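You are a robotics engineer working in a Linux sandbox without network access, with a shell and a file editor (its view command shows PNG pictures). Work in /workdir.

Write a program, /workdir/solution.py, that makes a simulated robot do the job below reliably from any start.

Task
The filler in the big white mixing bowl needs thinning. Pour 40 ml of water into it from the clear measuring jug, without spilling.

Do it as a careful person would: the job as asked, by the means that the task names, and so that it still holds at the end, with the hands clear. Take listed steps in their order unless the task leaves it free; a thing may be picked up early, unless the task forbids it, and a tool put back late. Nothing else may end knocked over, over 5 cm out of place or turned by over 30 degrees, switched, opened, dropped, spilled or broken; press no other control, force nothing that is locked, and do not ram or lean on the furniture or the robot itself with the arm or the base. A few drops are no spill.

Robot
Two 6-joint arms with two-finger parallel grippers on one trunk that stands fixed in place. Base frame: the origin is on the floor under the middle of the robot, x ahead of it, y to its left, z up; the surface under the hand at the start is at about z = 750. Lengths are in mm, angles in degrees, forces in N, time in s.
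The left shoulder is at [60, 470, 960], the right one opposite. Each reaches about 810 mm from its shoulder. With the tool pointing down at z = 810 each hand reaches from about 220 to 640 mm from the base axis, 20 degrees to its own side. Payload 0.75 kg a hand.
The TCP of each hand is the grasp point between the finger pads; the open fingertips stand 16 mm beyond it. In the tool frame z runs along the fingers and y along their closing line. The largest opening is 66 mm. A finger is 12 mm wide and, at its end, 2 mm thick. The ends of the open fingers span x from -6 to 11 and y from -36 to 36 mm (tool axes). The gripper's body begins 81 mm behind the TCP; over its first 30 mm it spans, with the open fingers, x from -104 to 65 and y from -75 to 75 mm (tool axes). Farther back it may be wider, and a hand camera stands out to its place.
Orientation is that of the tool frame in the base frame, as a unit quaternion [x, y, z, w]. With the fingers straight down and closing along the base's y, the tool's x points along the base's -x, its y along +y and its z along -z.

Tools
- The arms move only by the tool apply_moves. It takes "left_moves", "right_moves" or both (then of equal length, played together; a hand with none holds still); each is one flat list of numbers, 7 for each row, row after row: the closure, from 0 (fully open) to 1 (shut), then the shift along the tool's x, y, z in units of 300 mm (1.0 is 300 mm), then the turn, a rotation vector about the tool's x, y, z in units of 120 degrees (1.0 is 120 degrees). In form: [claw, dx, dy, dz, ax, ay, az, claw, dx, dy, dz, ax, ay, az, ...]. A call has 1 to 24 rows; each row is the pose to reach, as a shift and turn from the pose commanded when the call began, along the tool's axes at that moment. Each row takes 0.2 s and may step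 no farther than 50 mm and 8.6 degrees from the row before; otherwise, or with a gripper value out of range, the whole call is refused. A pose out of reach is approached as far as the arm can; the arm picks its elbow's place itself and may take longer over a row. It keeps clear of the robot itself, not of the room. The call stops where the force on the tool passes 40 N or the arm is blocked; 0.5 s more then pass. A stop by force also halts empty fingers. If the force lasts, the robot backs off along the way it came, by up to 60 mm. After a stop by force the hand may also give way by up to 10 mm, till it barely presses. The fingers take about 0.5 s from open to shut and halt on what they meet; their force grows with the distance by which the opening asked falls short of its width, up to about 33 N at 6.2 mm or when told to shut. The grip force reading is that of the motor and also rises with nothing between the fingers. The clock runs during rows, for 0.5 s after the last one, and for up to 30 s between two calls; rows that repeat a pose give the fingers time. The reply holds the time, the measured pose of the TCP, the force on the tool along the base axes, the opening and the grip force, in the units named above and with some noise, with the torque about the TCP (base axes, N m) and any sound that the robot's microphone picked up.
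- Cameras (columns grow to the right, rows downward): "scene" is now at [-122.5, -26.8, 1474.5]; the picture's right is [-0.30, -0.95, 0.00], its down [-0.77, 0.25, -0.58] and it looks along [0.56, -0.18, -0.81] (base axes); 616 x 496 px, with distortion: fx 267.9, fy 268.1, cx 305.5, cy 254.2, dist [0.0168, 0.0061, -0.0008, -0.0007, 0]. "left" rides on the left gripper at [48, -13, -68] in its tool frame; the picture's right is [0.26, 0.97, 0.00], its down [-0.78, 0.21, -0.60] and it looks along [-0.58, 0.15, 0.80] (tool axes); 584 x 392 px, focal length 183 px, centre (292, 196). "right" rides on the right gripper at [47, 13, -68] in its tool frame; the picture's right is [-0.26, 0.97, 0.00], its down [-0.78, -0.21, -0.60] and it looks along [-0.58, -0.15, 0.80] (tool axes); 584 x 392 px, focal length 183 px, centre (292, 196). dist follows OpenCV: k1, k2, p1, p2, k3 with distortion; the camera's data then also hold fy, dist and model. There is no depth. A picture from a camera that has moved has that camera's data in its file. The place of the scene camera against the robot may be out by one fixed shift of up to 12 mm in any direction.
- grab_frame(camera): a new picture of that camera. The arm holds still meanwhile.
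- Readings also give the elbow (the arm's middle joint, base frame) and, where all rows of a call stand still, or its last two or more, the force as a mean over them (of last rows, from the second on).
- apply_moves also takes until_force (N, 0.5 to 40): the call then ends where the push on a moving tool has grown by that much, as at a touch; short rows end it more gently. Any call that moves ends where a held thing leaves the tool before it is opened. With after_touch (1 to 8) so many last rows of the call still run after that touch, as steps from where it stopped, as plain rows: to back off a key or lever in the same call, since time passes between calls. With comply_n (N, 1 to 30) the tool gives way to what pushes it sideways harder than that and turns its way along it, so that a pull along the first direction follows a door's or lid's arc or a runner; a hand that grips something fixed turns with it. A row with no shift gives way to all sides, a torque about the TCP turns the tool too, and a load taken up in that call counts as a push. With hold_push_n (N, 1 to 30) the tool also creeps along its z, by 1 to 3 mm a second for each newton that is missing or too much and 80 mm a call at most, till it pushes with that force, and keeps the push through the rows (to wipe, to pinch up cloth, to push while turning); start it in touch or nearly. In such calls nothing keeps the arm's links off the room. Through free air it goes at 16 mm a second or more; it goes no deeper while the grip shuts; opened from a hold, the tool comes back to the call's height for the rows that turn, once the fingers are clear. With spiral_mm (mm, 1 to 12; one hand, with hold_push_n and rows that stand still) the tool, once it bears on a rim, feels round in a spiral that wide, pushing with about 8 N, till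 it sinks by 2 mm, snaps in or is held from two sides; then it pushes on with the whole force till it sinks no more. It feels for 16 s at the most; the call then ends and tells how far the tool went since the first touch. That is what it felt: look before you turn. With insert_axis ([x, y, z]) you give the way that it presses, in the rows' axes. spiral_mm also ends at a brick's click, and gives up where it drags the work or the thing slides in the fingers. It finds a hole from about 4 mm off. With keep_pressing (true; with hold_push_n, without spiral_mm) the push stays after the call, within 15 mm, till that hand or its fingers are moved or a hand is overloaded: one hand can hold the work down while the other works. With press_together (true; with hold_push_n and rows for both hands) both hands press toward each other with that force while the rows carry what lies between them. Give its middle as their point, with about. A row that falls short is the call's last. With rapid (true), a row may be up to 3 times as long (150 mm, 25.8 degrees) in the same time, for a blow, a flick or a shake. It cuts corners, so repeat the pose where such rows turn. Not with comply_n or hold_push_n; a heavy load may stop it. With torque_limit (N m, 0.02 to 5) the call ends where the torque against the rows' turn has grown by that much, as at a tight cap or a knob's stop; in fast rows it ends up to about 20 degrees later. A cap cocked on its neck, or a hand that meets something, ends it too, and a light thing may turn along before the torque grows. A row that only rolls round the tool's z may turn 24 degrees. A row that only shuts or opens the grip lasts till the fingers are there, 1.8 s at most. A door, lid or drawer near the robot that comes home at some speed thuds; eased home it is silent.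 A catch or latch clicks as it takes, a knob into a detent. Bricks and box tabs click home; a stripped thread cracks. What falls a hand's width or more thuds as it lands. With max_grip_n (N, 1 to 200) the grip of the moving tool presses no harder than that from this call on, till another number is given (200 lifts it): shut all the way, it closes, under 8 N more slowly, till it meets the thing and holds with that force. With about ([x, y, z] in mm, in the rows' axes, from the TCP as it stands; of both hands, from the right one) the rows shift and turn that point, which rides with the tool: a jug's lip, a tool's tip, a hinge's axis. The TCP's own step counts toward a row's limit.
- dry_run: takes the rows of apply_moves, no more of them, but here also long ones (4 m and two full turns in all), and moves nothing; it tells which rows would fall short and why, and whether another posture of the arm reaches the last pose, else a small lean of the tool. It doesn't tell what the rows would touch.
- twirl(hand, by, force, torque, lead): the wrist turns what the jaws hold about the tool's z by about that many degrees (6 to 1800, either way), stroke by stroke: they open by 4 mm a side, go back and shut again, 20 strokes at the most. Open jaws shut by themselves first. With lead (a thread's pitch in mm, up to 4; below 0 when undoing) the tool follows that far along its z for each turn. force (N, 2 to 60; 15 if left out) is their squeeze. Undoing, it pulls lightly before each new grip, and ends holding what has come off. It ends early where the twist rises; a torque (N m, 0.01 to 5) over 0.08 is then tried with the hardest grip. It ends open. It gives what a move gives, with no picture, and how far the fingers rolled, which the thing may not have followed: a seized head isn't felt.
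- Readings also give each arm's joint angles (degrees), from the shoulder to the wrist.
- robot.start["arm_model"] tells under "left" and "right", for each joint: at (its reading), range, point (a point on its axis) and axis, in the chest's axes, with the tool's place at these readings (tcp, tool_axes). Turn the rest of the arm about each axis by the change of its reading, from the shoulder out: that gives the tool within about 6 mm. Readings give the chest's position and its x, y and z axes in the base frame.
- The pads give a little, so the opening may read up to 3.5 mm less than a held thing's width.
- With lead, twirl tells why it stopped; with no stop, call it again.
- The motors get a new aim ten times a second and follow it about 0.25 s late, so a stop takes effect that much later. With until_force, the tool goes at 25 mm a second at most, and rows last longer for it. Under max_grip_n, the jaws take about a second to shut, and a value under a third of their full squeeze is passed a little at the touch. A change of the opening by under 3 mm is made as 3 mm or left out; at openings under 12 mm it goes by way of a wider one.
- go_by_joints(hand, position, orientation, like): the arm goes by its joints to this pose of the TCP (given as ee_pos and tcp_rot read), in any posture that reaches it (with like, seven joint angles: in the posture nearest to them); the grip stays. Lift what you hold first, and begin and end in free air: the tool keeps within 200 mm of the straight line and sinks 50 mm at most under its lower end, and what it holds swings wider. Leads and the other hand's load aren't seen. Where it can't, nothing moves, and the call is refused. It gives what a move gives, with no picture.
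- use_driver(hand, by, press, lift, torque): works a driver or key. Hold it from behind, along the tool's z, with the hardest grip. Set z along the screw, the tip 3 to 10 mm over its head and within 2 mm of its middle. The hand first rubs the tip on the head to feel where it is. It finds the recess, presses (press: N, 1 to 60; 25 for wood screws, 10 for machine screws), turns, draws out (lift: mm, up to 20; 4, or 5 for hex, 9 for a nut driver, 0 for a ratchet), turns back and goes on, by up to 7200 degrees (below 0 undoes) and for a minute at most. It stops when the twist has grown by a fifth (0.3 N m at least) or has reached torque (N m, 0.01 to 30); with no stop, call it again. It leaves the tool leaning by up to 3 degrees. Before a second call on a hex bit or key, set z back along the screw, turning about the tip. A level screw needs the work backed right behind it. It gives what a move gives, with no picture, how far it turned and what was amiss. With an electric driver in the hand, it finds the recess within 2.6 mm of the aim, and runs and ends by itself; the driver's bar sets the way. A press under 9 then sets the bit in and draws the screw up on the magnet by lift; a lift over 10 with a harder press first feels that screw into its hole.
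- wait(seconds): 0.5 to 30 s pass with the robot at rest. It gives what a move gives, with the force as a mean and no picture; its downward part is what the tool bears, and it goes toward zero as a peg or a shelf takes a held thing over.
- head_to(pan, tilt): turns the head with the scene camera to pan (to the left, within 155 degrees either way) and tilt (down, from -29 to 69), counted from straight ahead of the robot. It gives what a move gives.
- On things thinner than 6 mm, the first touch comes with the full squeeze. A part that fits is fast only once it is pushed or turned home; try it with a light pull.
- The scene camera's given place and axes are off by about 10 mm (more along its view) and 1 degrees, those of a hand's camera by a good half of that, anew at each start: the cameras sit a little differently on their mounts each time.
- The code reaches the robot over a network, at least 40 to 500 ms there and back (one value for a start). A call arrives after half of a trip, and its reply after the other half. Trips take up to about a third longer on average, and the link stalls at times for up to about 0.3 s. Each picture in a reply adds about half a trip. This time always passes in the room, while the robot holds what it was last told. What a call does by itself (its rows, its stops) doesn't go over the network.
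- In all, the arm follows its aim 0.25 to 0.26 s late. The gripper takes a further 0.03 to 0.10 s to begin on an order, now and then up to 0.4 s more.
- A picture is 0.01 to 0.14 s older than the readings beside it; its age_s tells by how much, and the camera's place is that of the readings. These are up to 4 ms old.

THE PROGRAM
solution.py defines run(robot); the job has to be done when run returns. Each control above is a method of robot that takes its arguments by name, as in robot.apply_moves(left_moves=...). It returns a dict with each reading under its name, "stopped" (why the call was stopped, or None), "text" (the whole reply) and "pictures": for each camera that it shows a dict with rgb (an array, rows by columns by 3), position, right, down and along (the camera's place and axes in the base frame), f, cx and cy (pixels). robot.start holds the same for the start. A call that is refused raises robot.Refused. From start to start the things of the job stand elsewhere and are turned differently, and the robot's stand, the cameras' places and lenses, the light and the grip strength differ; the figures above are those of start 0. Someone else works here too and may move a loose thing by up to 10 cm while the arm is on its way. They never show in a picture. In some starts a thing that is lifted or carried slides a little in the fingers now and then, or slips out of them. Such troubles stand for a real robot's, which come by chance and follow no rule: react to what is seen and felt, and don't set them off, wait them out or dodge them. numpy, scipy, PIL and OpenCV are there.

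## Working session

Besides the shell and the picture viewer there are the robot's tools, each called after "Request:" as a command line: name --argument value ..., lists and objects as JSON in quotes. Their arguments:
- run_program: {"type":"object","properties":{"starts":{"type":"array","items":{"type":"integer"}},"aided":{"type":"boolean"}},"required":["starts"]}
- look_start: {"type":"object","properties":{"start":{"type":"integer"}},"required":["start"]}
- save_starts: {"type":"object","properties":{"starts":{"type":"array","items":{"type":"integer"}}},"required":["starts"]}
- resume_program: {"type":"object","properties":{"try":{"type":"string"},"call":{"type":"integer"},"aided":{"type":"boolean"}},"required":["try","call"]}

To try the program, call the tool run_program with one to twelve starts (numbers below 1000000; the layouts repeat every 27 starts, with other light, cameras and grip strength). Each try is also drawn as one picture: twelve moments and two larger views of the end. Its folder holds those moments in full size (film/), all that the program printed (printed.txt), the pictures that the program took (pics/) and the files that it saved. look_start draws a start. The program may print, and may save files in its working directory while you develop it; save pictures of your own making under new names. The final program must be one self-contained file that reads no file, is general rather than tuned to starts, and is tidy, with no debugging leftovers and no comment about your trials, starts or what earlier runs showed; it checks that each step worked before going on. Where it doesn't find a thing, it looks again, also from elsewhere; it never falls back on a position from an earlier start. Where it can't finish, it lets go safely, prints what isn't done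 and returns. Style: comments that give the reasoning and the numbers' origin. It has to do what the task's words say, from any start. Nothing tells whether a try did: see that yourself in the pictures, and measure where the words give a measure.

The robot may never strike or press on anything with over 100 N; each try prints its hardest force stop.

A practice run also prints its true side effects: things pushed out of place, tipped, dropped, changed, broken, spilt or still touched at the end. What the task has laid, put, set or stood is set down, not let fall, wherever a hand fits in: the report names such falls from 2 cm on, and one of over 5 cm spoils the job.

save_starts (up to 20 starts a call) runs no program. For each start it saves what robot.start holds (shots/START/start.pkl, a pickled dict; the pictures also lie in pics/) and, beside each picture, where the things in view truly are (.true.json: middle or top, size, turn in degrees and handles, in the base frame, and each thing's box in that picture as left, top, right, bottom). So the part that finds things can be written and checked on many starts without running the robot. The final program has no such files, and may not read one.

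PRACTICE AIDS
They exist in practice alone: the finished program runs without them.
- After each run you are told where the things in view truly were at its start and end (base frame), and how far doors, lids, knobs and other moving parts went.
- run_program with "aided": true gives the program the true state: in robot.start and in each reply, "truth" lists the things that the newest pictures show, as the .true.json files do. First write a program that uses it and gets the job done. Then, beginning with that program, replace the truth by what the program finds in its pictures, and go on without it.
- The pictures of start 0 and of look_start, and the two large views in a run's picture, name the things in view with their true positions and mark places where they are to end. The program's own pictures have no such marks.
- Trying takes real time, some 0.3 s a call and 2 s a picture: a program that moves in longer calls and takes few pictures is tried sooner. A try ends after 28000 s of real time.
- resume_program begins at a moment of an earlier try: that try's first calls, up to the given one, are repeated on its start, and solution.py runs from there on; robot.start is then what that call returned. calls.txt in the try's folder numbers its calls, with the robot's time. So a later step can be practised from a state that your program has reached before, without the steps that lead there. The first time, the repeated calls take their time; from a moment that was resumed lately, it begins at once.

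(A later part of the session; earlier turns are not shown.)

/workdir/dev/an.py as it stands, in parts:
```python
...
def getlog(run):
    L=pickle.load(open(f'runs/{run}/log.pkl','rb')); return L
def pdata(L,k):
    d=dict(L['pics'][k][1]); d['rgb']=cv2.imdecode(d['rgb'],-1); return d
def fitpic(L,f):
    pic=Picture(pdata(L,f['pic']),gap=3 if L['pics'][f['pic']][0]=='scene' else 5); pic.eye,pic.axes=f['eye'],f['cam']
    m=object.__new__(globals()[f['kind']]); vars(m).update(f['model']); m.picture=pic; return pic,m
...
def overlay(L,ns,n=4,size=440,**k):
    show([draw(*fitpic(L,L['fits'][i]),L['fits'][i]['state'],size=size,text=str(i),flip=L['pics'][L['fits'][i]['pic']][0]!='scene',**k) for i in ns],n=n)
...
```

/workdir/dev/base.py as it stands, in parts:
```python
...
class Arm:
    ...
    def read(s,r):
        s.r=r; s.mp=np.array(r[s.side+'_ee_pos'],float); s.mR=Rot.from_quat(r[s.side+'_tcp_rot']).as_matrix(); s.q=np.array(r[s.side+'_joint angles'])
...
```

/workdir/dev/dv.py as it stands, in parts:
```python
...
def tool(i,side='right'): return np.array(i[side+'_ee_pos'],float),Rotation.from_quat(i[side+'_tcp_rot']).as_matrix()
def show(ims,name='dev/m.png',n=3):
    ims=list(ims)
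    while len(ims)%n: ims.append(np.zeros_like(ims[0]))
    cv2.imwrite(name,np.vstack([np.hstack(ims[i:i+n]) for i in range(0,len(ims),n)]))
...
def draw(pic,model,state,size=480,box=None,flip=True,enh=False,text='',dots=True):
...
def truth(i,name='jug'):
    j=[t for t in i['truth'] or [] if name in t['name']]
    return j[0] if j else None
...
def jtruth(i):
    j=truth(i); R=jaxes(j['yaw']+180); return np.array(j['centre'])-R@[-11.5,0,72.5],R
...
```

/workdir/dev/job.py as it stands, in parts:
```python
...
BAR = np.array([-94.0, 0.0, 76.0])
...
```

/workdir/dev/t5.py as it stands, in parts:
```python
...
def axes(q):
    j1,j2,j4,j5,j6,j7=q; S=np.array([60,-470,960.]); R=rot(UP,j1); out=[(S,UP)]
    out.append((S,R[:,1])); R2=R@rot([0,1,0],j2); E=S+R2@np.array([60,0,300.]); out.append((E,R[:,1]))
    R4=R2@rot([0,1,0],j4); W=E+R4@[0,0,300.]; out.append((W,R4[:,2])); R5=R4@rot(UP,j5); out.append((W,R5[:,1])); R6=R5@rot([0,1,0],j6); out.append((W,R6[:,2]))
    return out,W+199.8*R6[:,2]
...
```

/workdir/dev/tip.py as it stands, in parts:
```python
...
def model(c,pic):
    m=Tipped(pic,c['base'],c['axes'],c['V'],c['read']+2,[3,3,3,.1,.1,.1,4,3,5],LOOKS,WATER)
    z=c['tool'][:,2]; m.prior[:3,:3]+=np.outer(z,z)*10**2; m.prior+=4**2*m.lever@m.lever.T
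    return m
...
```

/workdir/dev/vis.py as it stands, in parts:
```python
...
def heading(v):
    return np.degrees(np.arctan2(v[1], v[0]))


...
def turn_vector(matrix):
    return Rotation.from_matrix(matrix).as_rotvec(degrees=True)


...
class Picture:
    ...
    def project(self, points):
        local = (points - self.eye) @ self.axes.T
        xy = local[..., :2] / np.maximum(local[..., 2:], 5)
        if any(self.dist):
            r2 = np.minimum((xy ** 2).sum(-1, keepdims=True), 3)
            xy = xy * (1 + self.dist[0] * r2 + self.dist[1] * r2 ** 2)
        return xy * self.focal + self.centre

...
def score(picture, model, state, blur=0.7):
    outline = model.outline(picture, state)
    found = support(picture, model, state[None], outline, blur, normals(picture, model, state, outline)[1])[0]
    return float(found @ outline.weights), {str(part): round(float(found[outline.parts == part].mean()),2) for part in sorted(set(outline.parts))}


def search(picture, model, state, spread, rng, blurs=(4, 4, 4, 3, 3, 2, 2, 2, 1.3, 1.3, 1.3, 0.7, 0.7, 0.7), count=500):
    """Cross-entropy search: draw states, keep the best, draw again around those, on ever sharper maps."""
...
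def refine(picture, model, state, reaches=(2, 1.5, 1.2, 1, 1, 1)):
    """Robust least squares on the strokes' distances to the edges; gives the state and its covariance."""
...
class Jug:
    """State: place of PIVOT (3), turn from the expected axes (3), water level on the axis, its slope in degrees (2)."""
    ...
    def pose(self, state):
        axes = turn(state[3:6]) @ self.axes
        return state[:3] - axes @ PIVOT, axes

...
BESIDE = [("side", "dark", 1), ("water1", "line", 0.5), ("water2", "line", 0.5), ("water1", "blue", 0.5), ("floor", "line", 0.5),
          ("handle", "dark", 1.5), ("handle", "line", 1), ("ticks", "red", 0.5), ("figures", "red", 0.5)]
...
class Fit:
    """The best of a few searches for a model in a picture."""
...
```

```bash
cd /workdir; cat > dev/t8.py <<'EOF'
exec(open('dev/an.py').read())
L=getlog('030_start4'); ims=[]
for k in (1,2,3):
    pic=Picture(pdata(L,k)); i=L['pics'][k][2]; P,R=tool(i)
    xs,zs=np.meshgrid(np.arange(-130,110,1/2.5),np.arange(-280,50,1/2.5),indexing='ij')
    uv=pic.project(P+xs[...,None]*R[:,0]+zs[...,None]*R[:,2])
    im=cv2.remap(cv2.cvtColor(pic.rgb,cv2.COLOR_RGB2BGR),uv.astype(np.float32),None,cv2.INTER_CUBIC); im=(255*(im/255.)**.6).astype(np.uint8)
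    for x in range(-100,101,50):
        for z in range(-250,1,50): cv2.drawMarker(im,(int((z+280)*2.5),int((x+130)*2.5)),(0,255,255),0,8); 
    cv2.circle(im,(700,325),5,(0,0,255),1); ims.append(im)
    print(R.T@(pic.eye-P))
ims.append(cv2.resize(cv2.cvtColor(pdata(L,0)['rgb'],cv2.COLOR_RGB2BGR)[60:300,140:470],ims[0].shape[1::-1]))
show(ims,n=2)
EOF
python dev/t8.py
```

```text
[-61.3 224.  -95.4]
[-181.  192. -110.]
[-93.5 156.6  51.1]
```

View /workdir/dev/m.png

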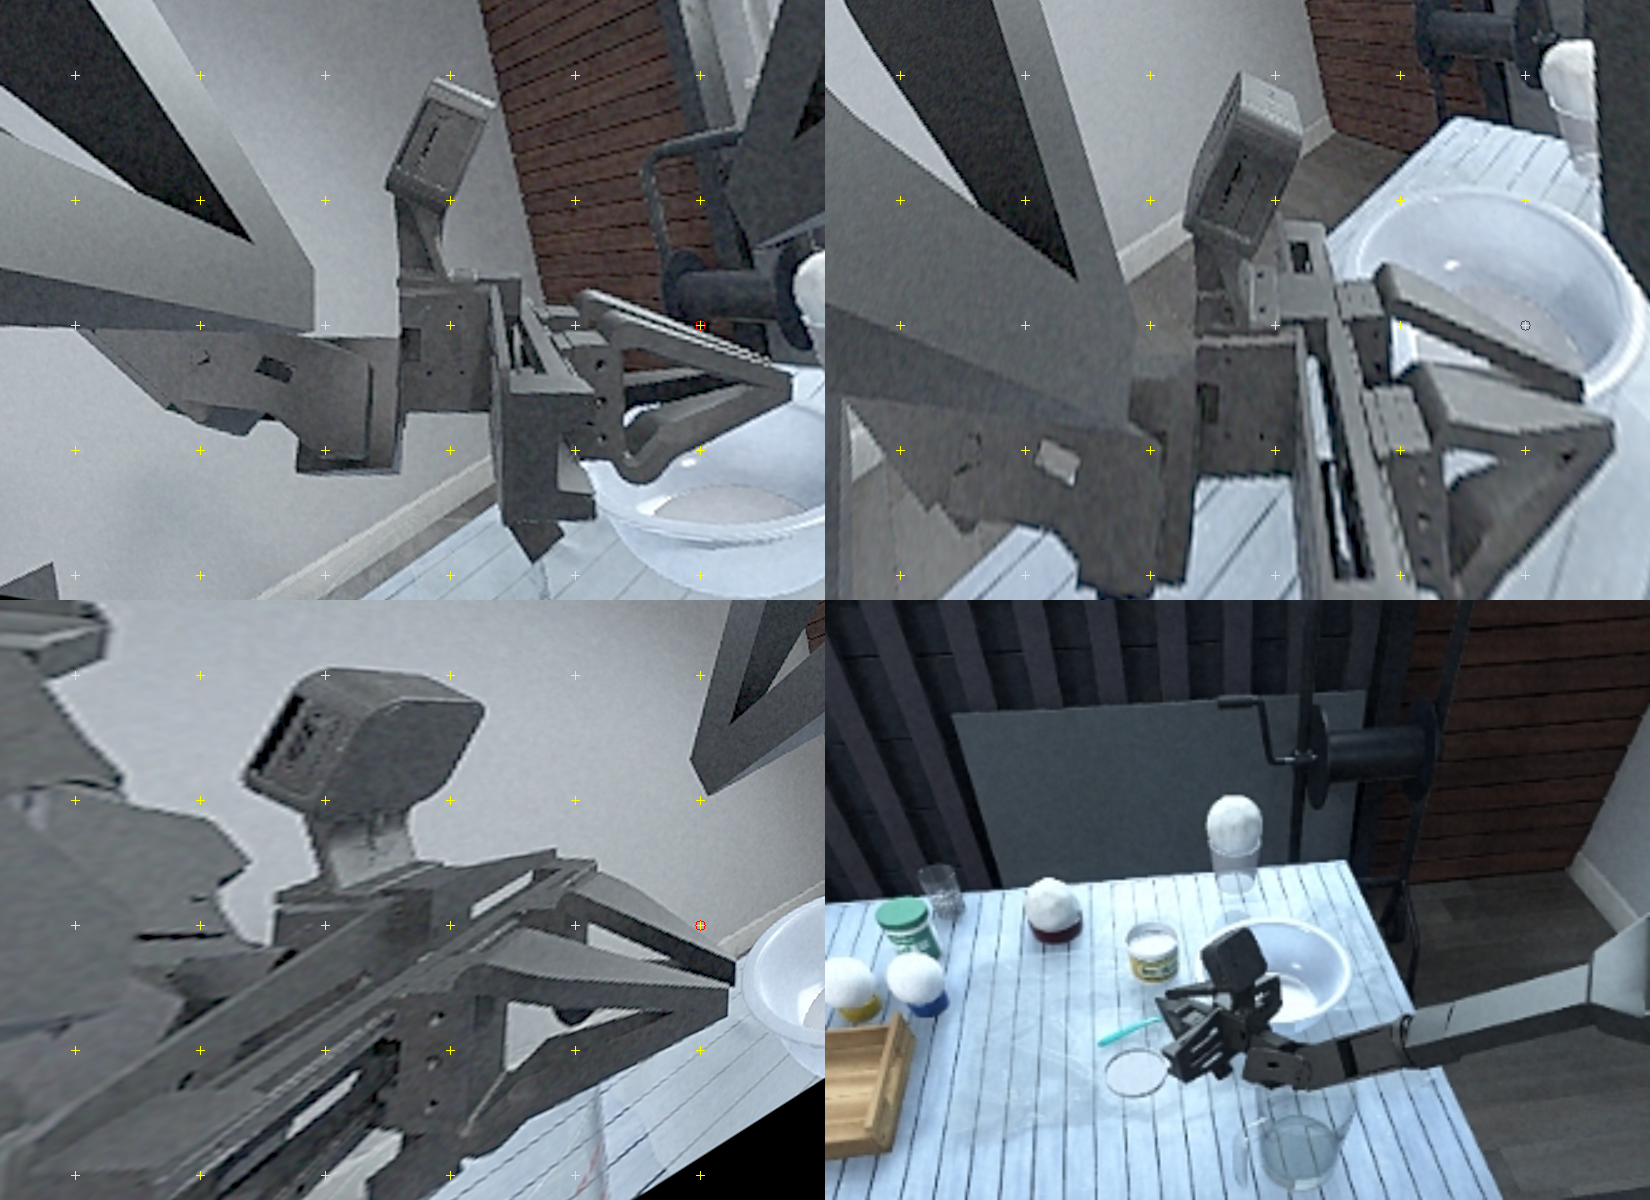

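```bash
cd /workdir; cat > dev/t8.py <<'EOF'
exec(open('dev/an.py').read())
L=getlog('029_start303')
ns=[n for n,f in enumerate(L['fits']) if f['where']=='take']
for n in ns:
    f=L['fits'][n]; print(n,f['pic'],(f['state']-f['model']['expected'])[:7],round(f['merit']),f['parts'])
overlay(L,ns[:8],n=4)
import collections
for r in sorted(glob.glob('runs/029_*')):
    L=getlog(r[5:]); print(r[10:],[round(f['merit']) for f in L['fits'] if f['where']=='take'])
EOF
python dev/t8.py
```

```text
5 3 [ -9.8 -38.8 -24.2   5.1   3.9   0.2  -1.2] 58 {'figures': 0.13, 'floor': 0.05, 'handle': 0.31, 'side': 0.33, 'ticks': 0.06, 'water1': 0.12, 'water2': 0.45}
6 4 [ 9.1 -0.4  7.8  0.2 -0.5 -2.  -0.3] 49 {'figures': 0.05, 'floor': 0.19, 'handle': 0.2, 'side': 0.27, 'ticks': 0.03, 'water1': 0.37, 'water2': 0.35}
7 5 [ 0.3  2.6  0.5  0.1  0.5 -0.  -0.6] 45 {'figures': 0.04, 'floor': 0.1, 'handle': 0.21, 'side': 0.27, 'ticks': 0.04, 'water1': 0.17, 'water2': 0.42}
17 15 [29.3  0.1 -5.   1.8  2.6 -4.7  3.2] 19 {'figures': -0.05, 'floor': 0.03, 'handle': 0.09, 'side': 0.07, 'ticks': -0.02, 'water1': 0.09, 'water2': 0.4}
26 23 [10.1 10.7 -7.  -0.  -1.7 -1.4  1.3] 16 {'figures': -0.04, 'floor': 0.02, 'handle': 0.09, 'side': 0.05, 'ticks': -0.01, 'water1': 0.01, 'water2': 0.39}
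35 31 [ 9.4  9.2 -6.5 -0.  -1.4 -2.2  1.3] 15 {'figures': -0.04, 'floor': 0.01, 'handle': 0.08, 'side': 0.04, 'ticks': -0.01, 'water1': 0.01, 'water2': 0.39}
tart134 [47, 27, 28, 45, 35, 46, 39, 41, 46, 44, 42, 37]
tart216 [61, 50, 55, 57, 39, 35, 37, 45, 43, 42, 45, 44, 44]
tart227 [65, 49, 50, 48, 44, 45, 49, 48, 49, 60, 49, 54]
tart242 [45, 33, 40, 42, 41, 41, 45, 40, 52, 48]
tart303 [58, 49, 45, 19, 16, 15]
tart307 [59, 49, 35, 41, 41, 36, 42, 38, 38, 44, 42]
tart314 [51, 47, 47, 44, 32, 43, 33, 49, 35]
tart4 [48, 40, 43, 47, 48, 50, 40, 44, 44, 45]
```

View /workdir/dev/m.png

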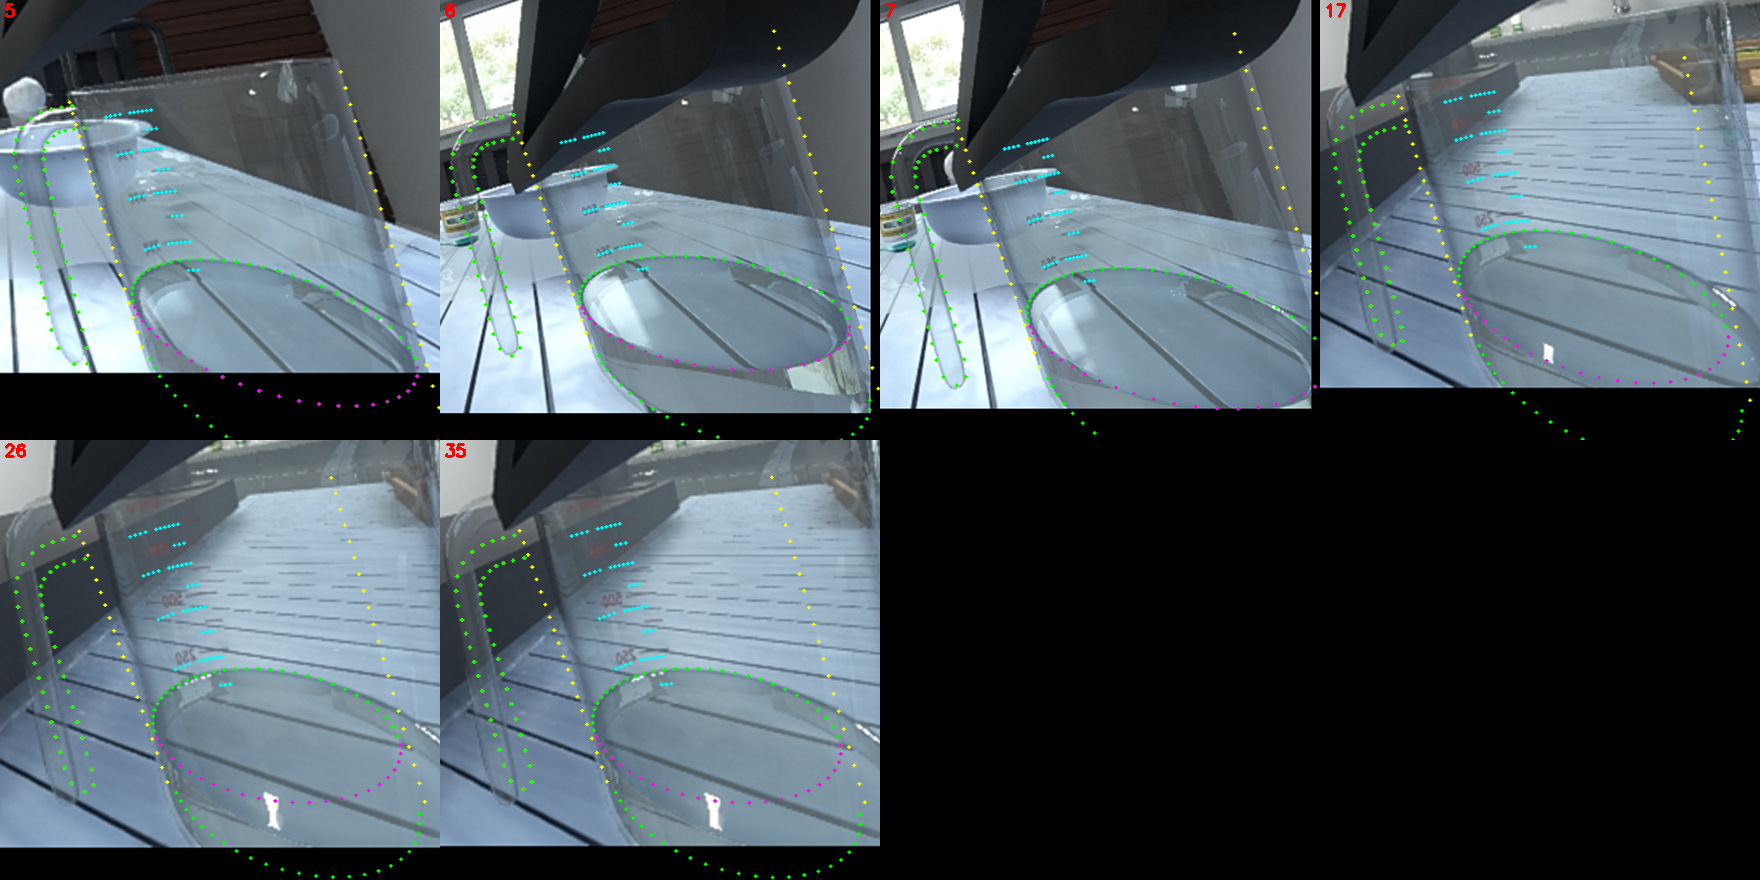

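```bash
cd /workdir; cat > dev/t8.py <<'EOF'
exec(open('dev/an.py').read())
L=getlog('029_start303'); rng=np.random.default_rng(1)
for n in (5,17,26,35):
    f=L['fits'][n]; pic,m=fitpic(L,f); base,axes=m.pose(m.expected)
    for sp,wob in ((10,2.5),(18,3),(25,4)):
        out=[]; t0=time.time()
        for t in range(6):
            mm=Jug(pic,base,axes,m.expected[6],[sp,sp,sp,.3,.3,3,3,.05,.05],BESIDE,wob); g=Fit(pic,mm,rng,tries=1); out.append((round(g.merit),(g.state-mm.expected)[:6].round().astype(int).tolist()))
        print(n,sp,[o[0] for o in out],max(out)[1],round((time.time()-t0)/6,2))
for r in sorted(glob.glob('runs/029_*')):
    L=getlog(r[5:]); F=[f for n,f in enumerate(L['fits']) if f['where']=='take' and L['fits'][n-1]['where']!='take']
    print(r[10:],[(f['state']-f['model']['expected'])[:3].round().astype(int).tolist() for f in F])
EOF
python dev/t8.py
```

```text
5 10 [58, 58, 58, 58, 58, 58] [-10, -39, -24, 5, 4, 0] 0.41
5 18 [45, 45, 45, 58, 45, 58] [-10, -39, -24, 5, 4, 0] 0.39
5 25 [45, 45, 45, 45, 45, 45] [-6, -40, -33, 3, -2, -1] 0.41
17 10 [19, 18, 16, 19, 18, 18] [31, -1, -6, 0, 1, -4] 0.38
17 18 [20, 20, 20, 20, 19, 20] [33, -7, -5, 1, 3, -8] 0.38
17 25 [26, 28, 27, 21, 27, 28] [35, -13, 5, 4, 4, -1] 0.38
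26 10 [15, 14, 15, 16, 16, 14] [10, 11, -7, 0, -2, -2] 0.35
26 18 [16, 16, 16, 15, 16, 16] [10, 11, -7, 0, -1, -2] 0.32
26 25 [33, 16, 24, 17, 26, 16] [26, -21, 7, 0, 5, -2] 0.32
35 10 [15, 15, 15, 15, 15, 15] [9, 10, -6, 0, -1, -2] 0.36
35 18 [16, 15, 15, 16, 15, 15] [9, 10, -7, 0, -1, -3] 0.36
35 25 [31, 14, 31, 31, 18, 19] [25, -22, 7, 5, 3, 1] 0.37
tart134 [[-6, 0, 3], [-3, 2, -1], [-2, 1, -1], [-5, 2, 0]]
tart216 [[1, -9, -15], [6, -14, -5], [16, -13, -2], [8, -14, 2]]
tart227 [[-4, 29, 11], [-3, 20, 9], [-3, 21, 9], [-3, 24, 8]]
tart242 [[-6, 1, 1], [-3, -1, -1], [-5, 2, -2], [-6, 2, 0]]
tart303 [[-10, -39, -24], [29, 0, -5], [10, 11, -7], [9, 9, -7]]
tart307 [[-8, 2, -6], [4, -8, -10], [4, -9, -6], [1, -8, -11]]
tart314 [[13, -5, -1], [17, 4, 15], [17, 2, 15], [17, 4, 16]]
tart4 [[-5, 18, 11], [-8, 9, -2], [-6, 8, -2], [-5, 7, -2]]
```

```bash
cd /workdir; cat > dev/t8.py <<'EOF'
exec(open('dev/an.py').read())
L=getlog('029_start303'); rng=np.random.default_rng(1); ims=[]
for n in (17,26):
    f=L['fits'][n]; pic,m=fitpic(L,f); base,axes=m.pose(m.expected); i=L['pics'][f['pic']][2]
    print('truth',jtruth(i)[0],truth(i)['yaw']+180,'believed',base,heading(axes[:,0]),'tcp',tool(i)[0],i['right_joint angles'])
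    mm=Jug(pic,base,axes,m.expected[6],[18,18,18,.3,.3,4,2,.05,.05],BESIDE,5); out=[]
    for t in range(30):
        s0=rng.multivariate_normal(mm.expected,mm.prior)
        st,sp=refine(pic,mm,search(pic,mm,s0,mm.prior*.3,rng,(6,6,4,4,3,3,2,2,1.3,1.3,.7),300)); out.append((score(pic,mm,st)[0],st))
    out.sort(key=lambda o:-o[0]); print([round(o[0]) for o in out],(out[0][1]-mm.expected),score(pic,mm,out[0][1])[1])
    ims+=[draw(pic,mm,out[0][1],size=600)]
print([f['state'] for f in L['fits'] if f['kind']=='Fingers'],[ (round(f['merit'])) for f in L['fits'] if f['kind']=='Fingers'], L['pics'][1][1]['f'])
f=[f for f in L['fits'] if f['kind']=='Fingers'][0]; pic,m=fitpic(L,f); ims.append(draw(pic,m,f['state'],size=600))
show(ims,n=3)
EOF
python dev/t8.py
```

```text
truth [ 310.2 -142.1  749.5] 51.0 believed [ 298.7 -127.   750. ] 42.05680733179535 tcp [ 293.  -261.8  905.3] [12.5, 19.6, 0.0, 118.1, 50.1, 86.4, -144.6]
[30, 29, 28, 28, 25, 23, 22, 22, 22, 22, 22, 22, 21, 21, 21, 21, 21, 21, 20, 19, 19, 19, 18, 16, 16, 14, 8, 6, 6, 5] [ 35.1 -15.7   9.4  -1.    3.7  -0.7  -1.    0.    0. ] {'figures': 0.41, 'floor': 0.07, 'handle': 0.1, 'side': 0.16, 'ticks': 0.16, 'water1': 0.09, 'water2': 0.45}
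truth [ 310.2 -142.1  749.5] 51.0 believed [ 308.6 -121.3  750. ] 41.64449616084761 tcp [ 301.5 -256.7  905.4] [12.9, 20.6, 0.0, 116.1, 50.5, 86.5, -143.4]
[29, 28, 26, 25, 24, 18, 18, 17, 16, 16, 16, 16, 15, 15, 15, 15, 15, 15, 14, 14, 14, 14, 14, 14, 14, 14, 14, 8, 7, 7] [ 24.9 -18.5   6.6  -0.3   4.4  -6.2   1.3   0.    0. ] {'figures': 0.05, 'floor': 0.08, 'handle': 0.14, 'side': 0.18, 'ticks': -0.02, 'water1': 0.09, 'water2': 0.41}
[array([-1.9,  3.4,  2.6,  0.1,  0.1,  0.2])] [30] 183.4
```

View /workdir/dev/m.png

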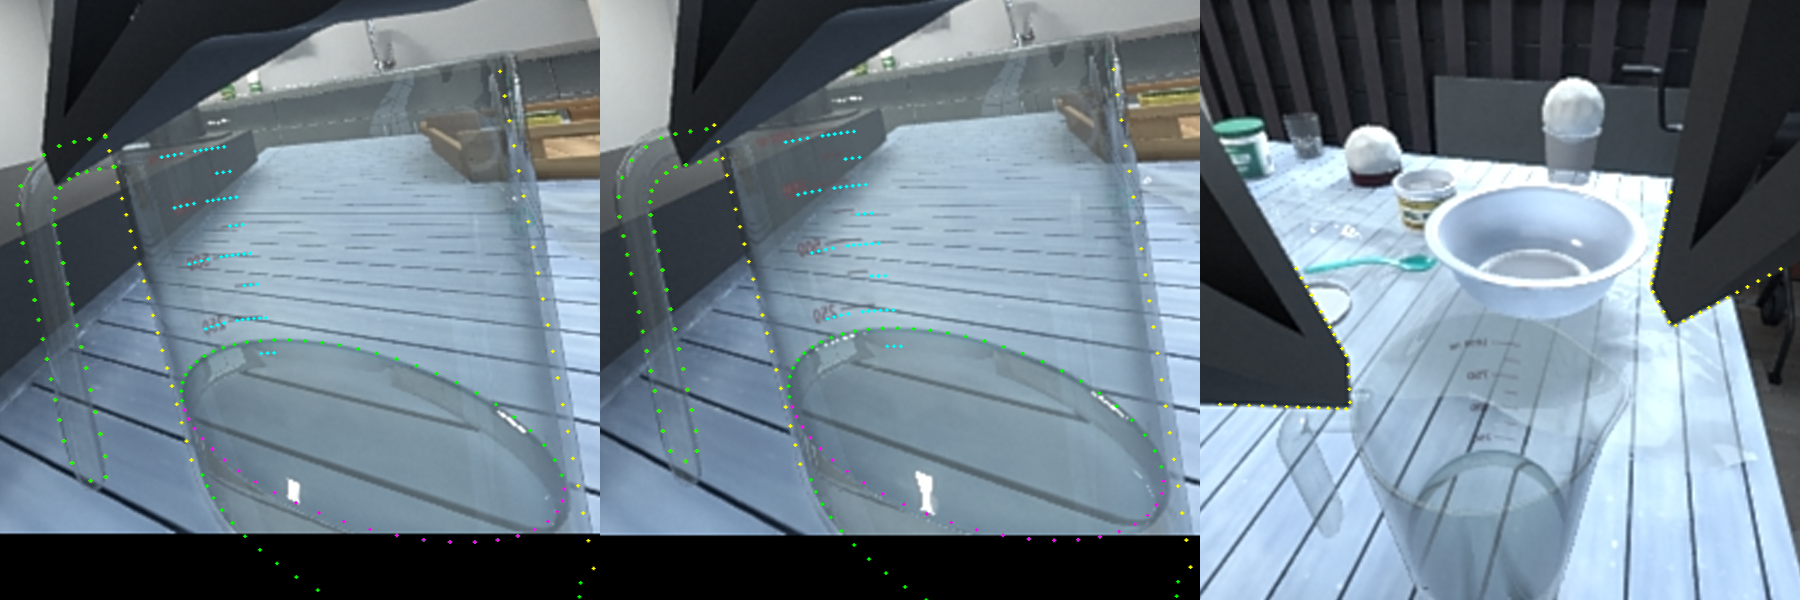

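```bash
cd /workdir; cat > dev/t8.py <<'EOF'
exec(open('dev/an.py').read())
rng=np.random.default_rng(1)
def hunt(pic,base,axes,level):
    def fit(base,axes,sp,wob,tries): return Fit(pic,Jug(pic,base,axes,level,[sp,sp,sp,.3,.3,3,2,.05,.05],BESIDE,wob),rng,tries=tries)
    best=fit(base,axes,10,2.5,2); out=[round(best.merit)]
    if best.merit<38:
        for _ in range(3):
            wide=fit(base,axes,25,4,3); again=fit(*wide.model.pose(wide.state),6,2,2); out+=[(round(wide.merit),round(again.merit))]
            best=max(best,wide,again,key=lambda f:f.merit)
    b,a=best.model.pose(best.state)
    return out,(b+a@BAR-base-axes@BAR).round(),turn_vector(a@axes.T).round(),best.parts
L=getlog('029_start303')
for n in (17,26,35):
    f=L['fits'][n]; pic,m=fitpic(L,f); base,axes=m.pose(m.expected)
    for t in range(2): print(n,*hunt(pic,base,axes,m.expected[6]))
EOF
python dev/t8.py
```

```text
17 [15, (30, 29), (26, 27), (25, 27)] [ 33. -11.   5.] [ 4.  3. -2.] {'figures': 0.37, 'floor': 0.02, 'handle': 0.09, 'side': 0.26, 'ticks': 0.14, 'water1': 0.12, 'water2': 0.17}
17 [16, (27, 27), (28, 30), (27, 30)] [ 32. -11.   5.] [ 4.  3. -3.] {'figures': 0.34, 'floor': 0.01, 'handle': 0.09, 'side': 0.25, 'ticks': 0.14, 'water1': 0.03, 'water2': 0.38}
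26 [16, (17, 27), (16, 17), (28, 31)] [ 28. -23.   5.] [5. 3. 1.] {'figures': 0.32, 'floor': 0.03, 'handle': 0.07, 'side': 0.29, 'ticks': 0.18, 'water1': 0.18, 'water2': 0.15}
26 [16, (16, 16), (16, 17), (33, 37)] [ 27. -22.  16.] [-0.  5. -0.] {'figures': 0.41, 'floor': 0.11, 'handle': 0.1, 'side': 0.22, 'ticks': 0.13, 'water1': 0.21, 'water2': 0.45}
35 [15, (18, 27), (31, 31), (18, 23)] [ 26. -24.   6.] [5. 3. 1.] {'figures': 0.37, 'floor': 0.03, 'handle': 0.07, 'side': 0.29, 'ticks': 0.18, 'water1': 0.17, 'water2': 0.15}
35 [15, (31, 31), (31, 31), (27, 31)] [ 26. -24.   5.] [5. 3. 1.] {'figures': 0.38, 'floor': 0.03, 'handle': 0.07, 'side': 0.29, 'ticks': 0.18, 'water1': 0.17, 'water2': 0.16}
```

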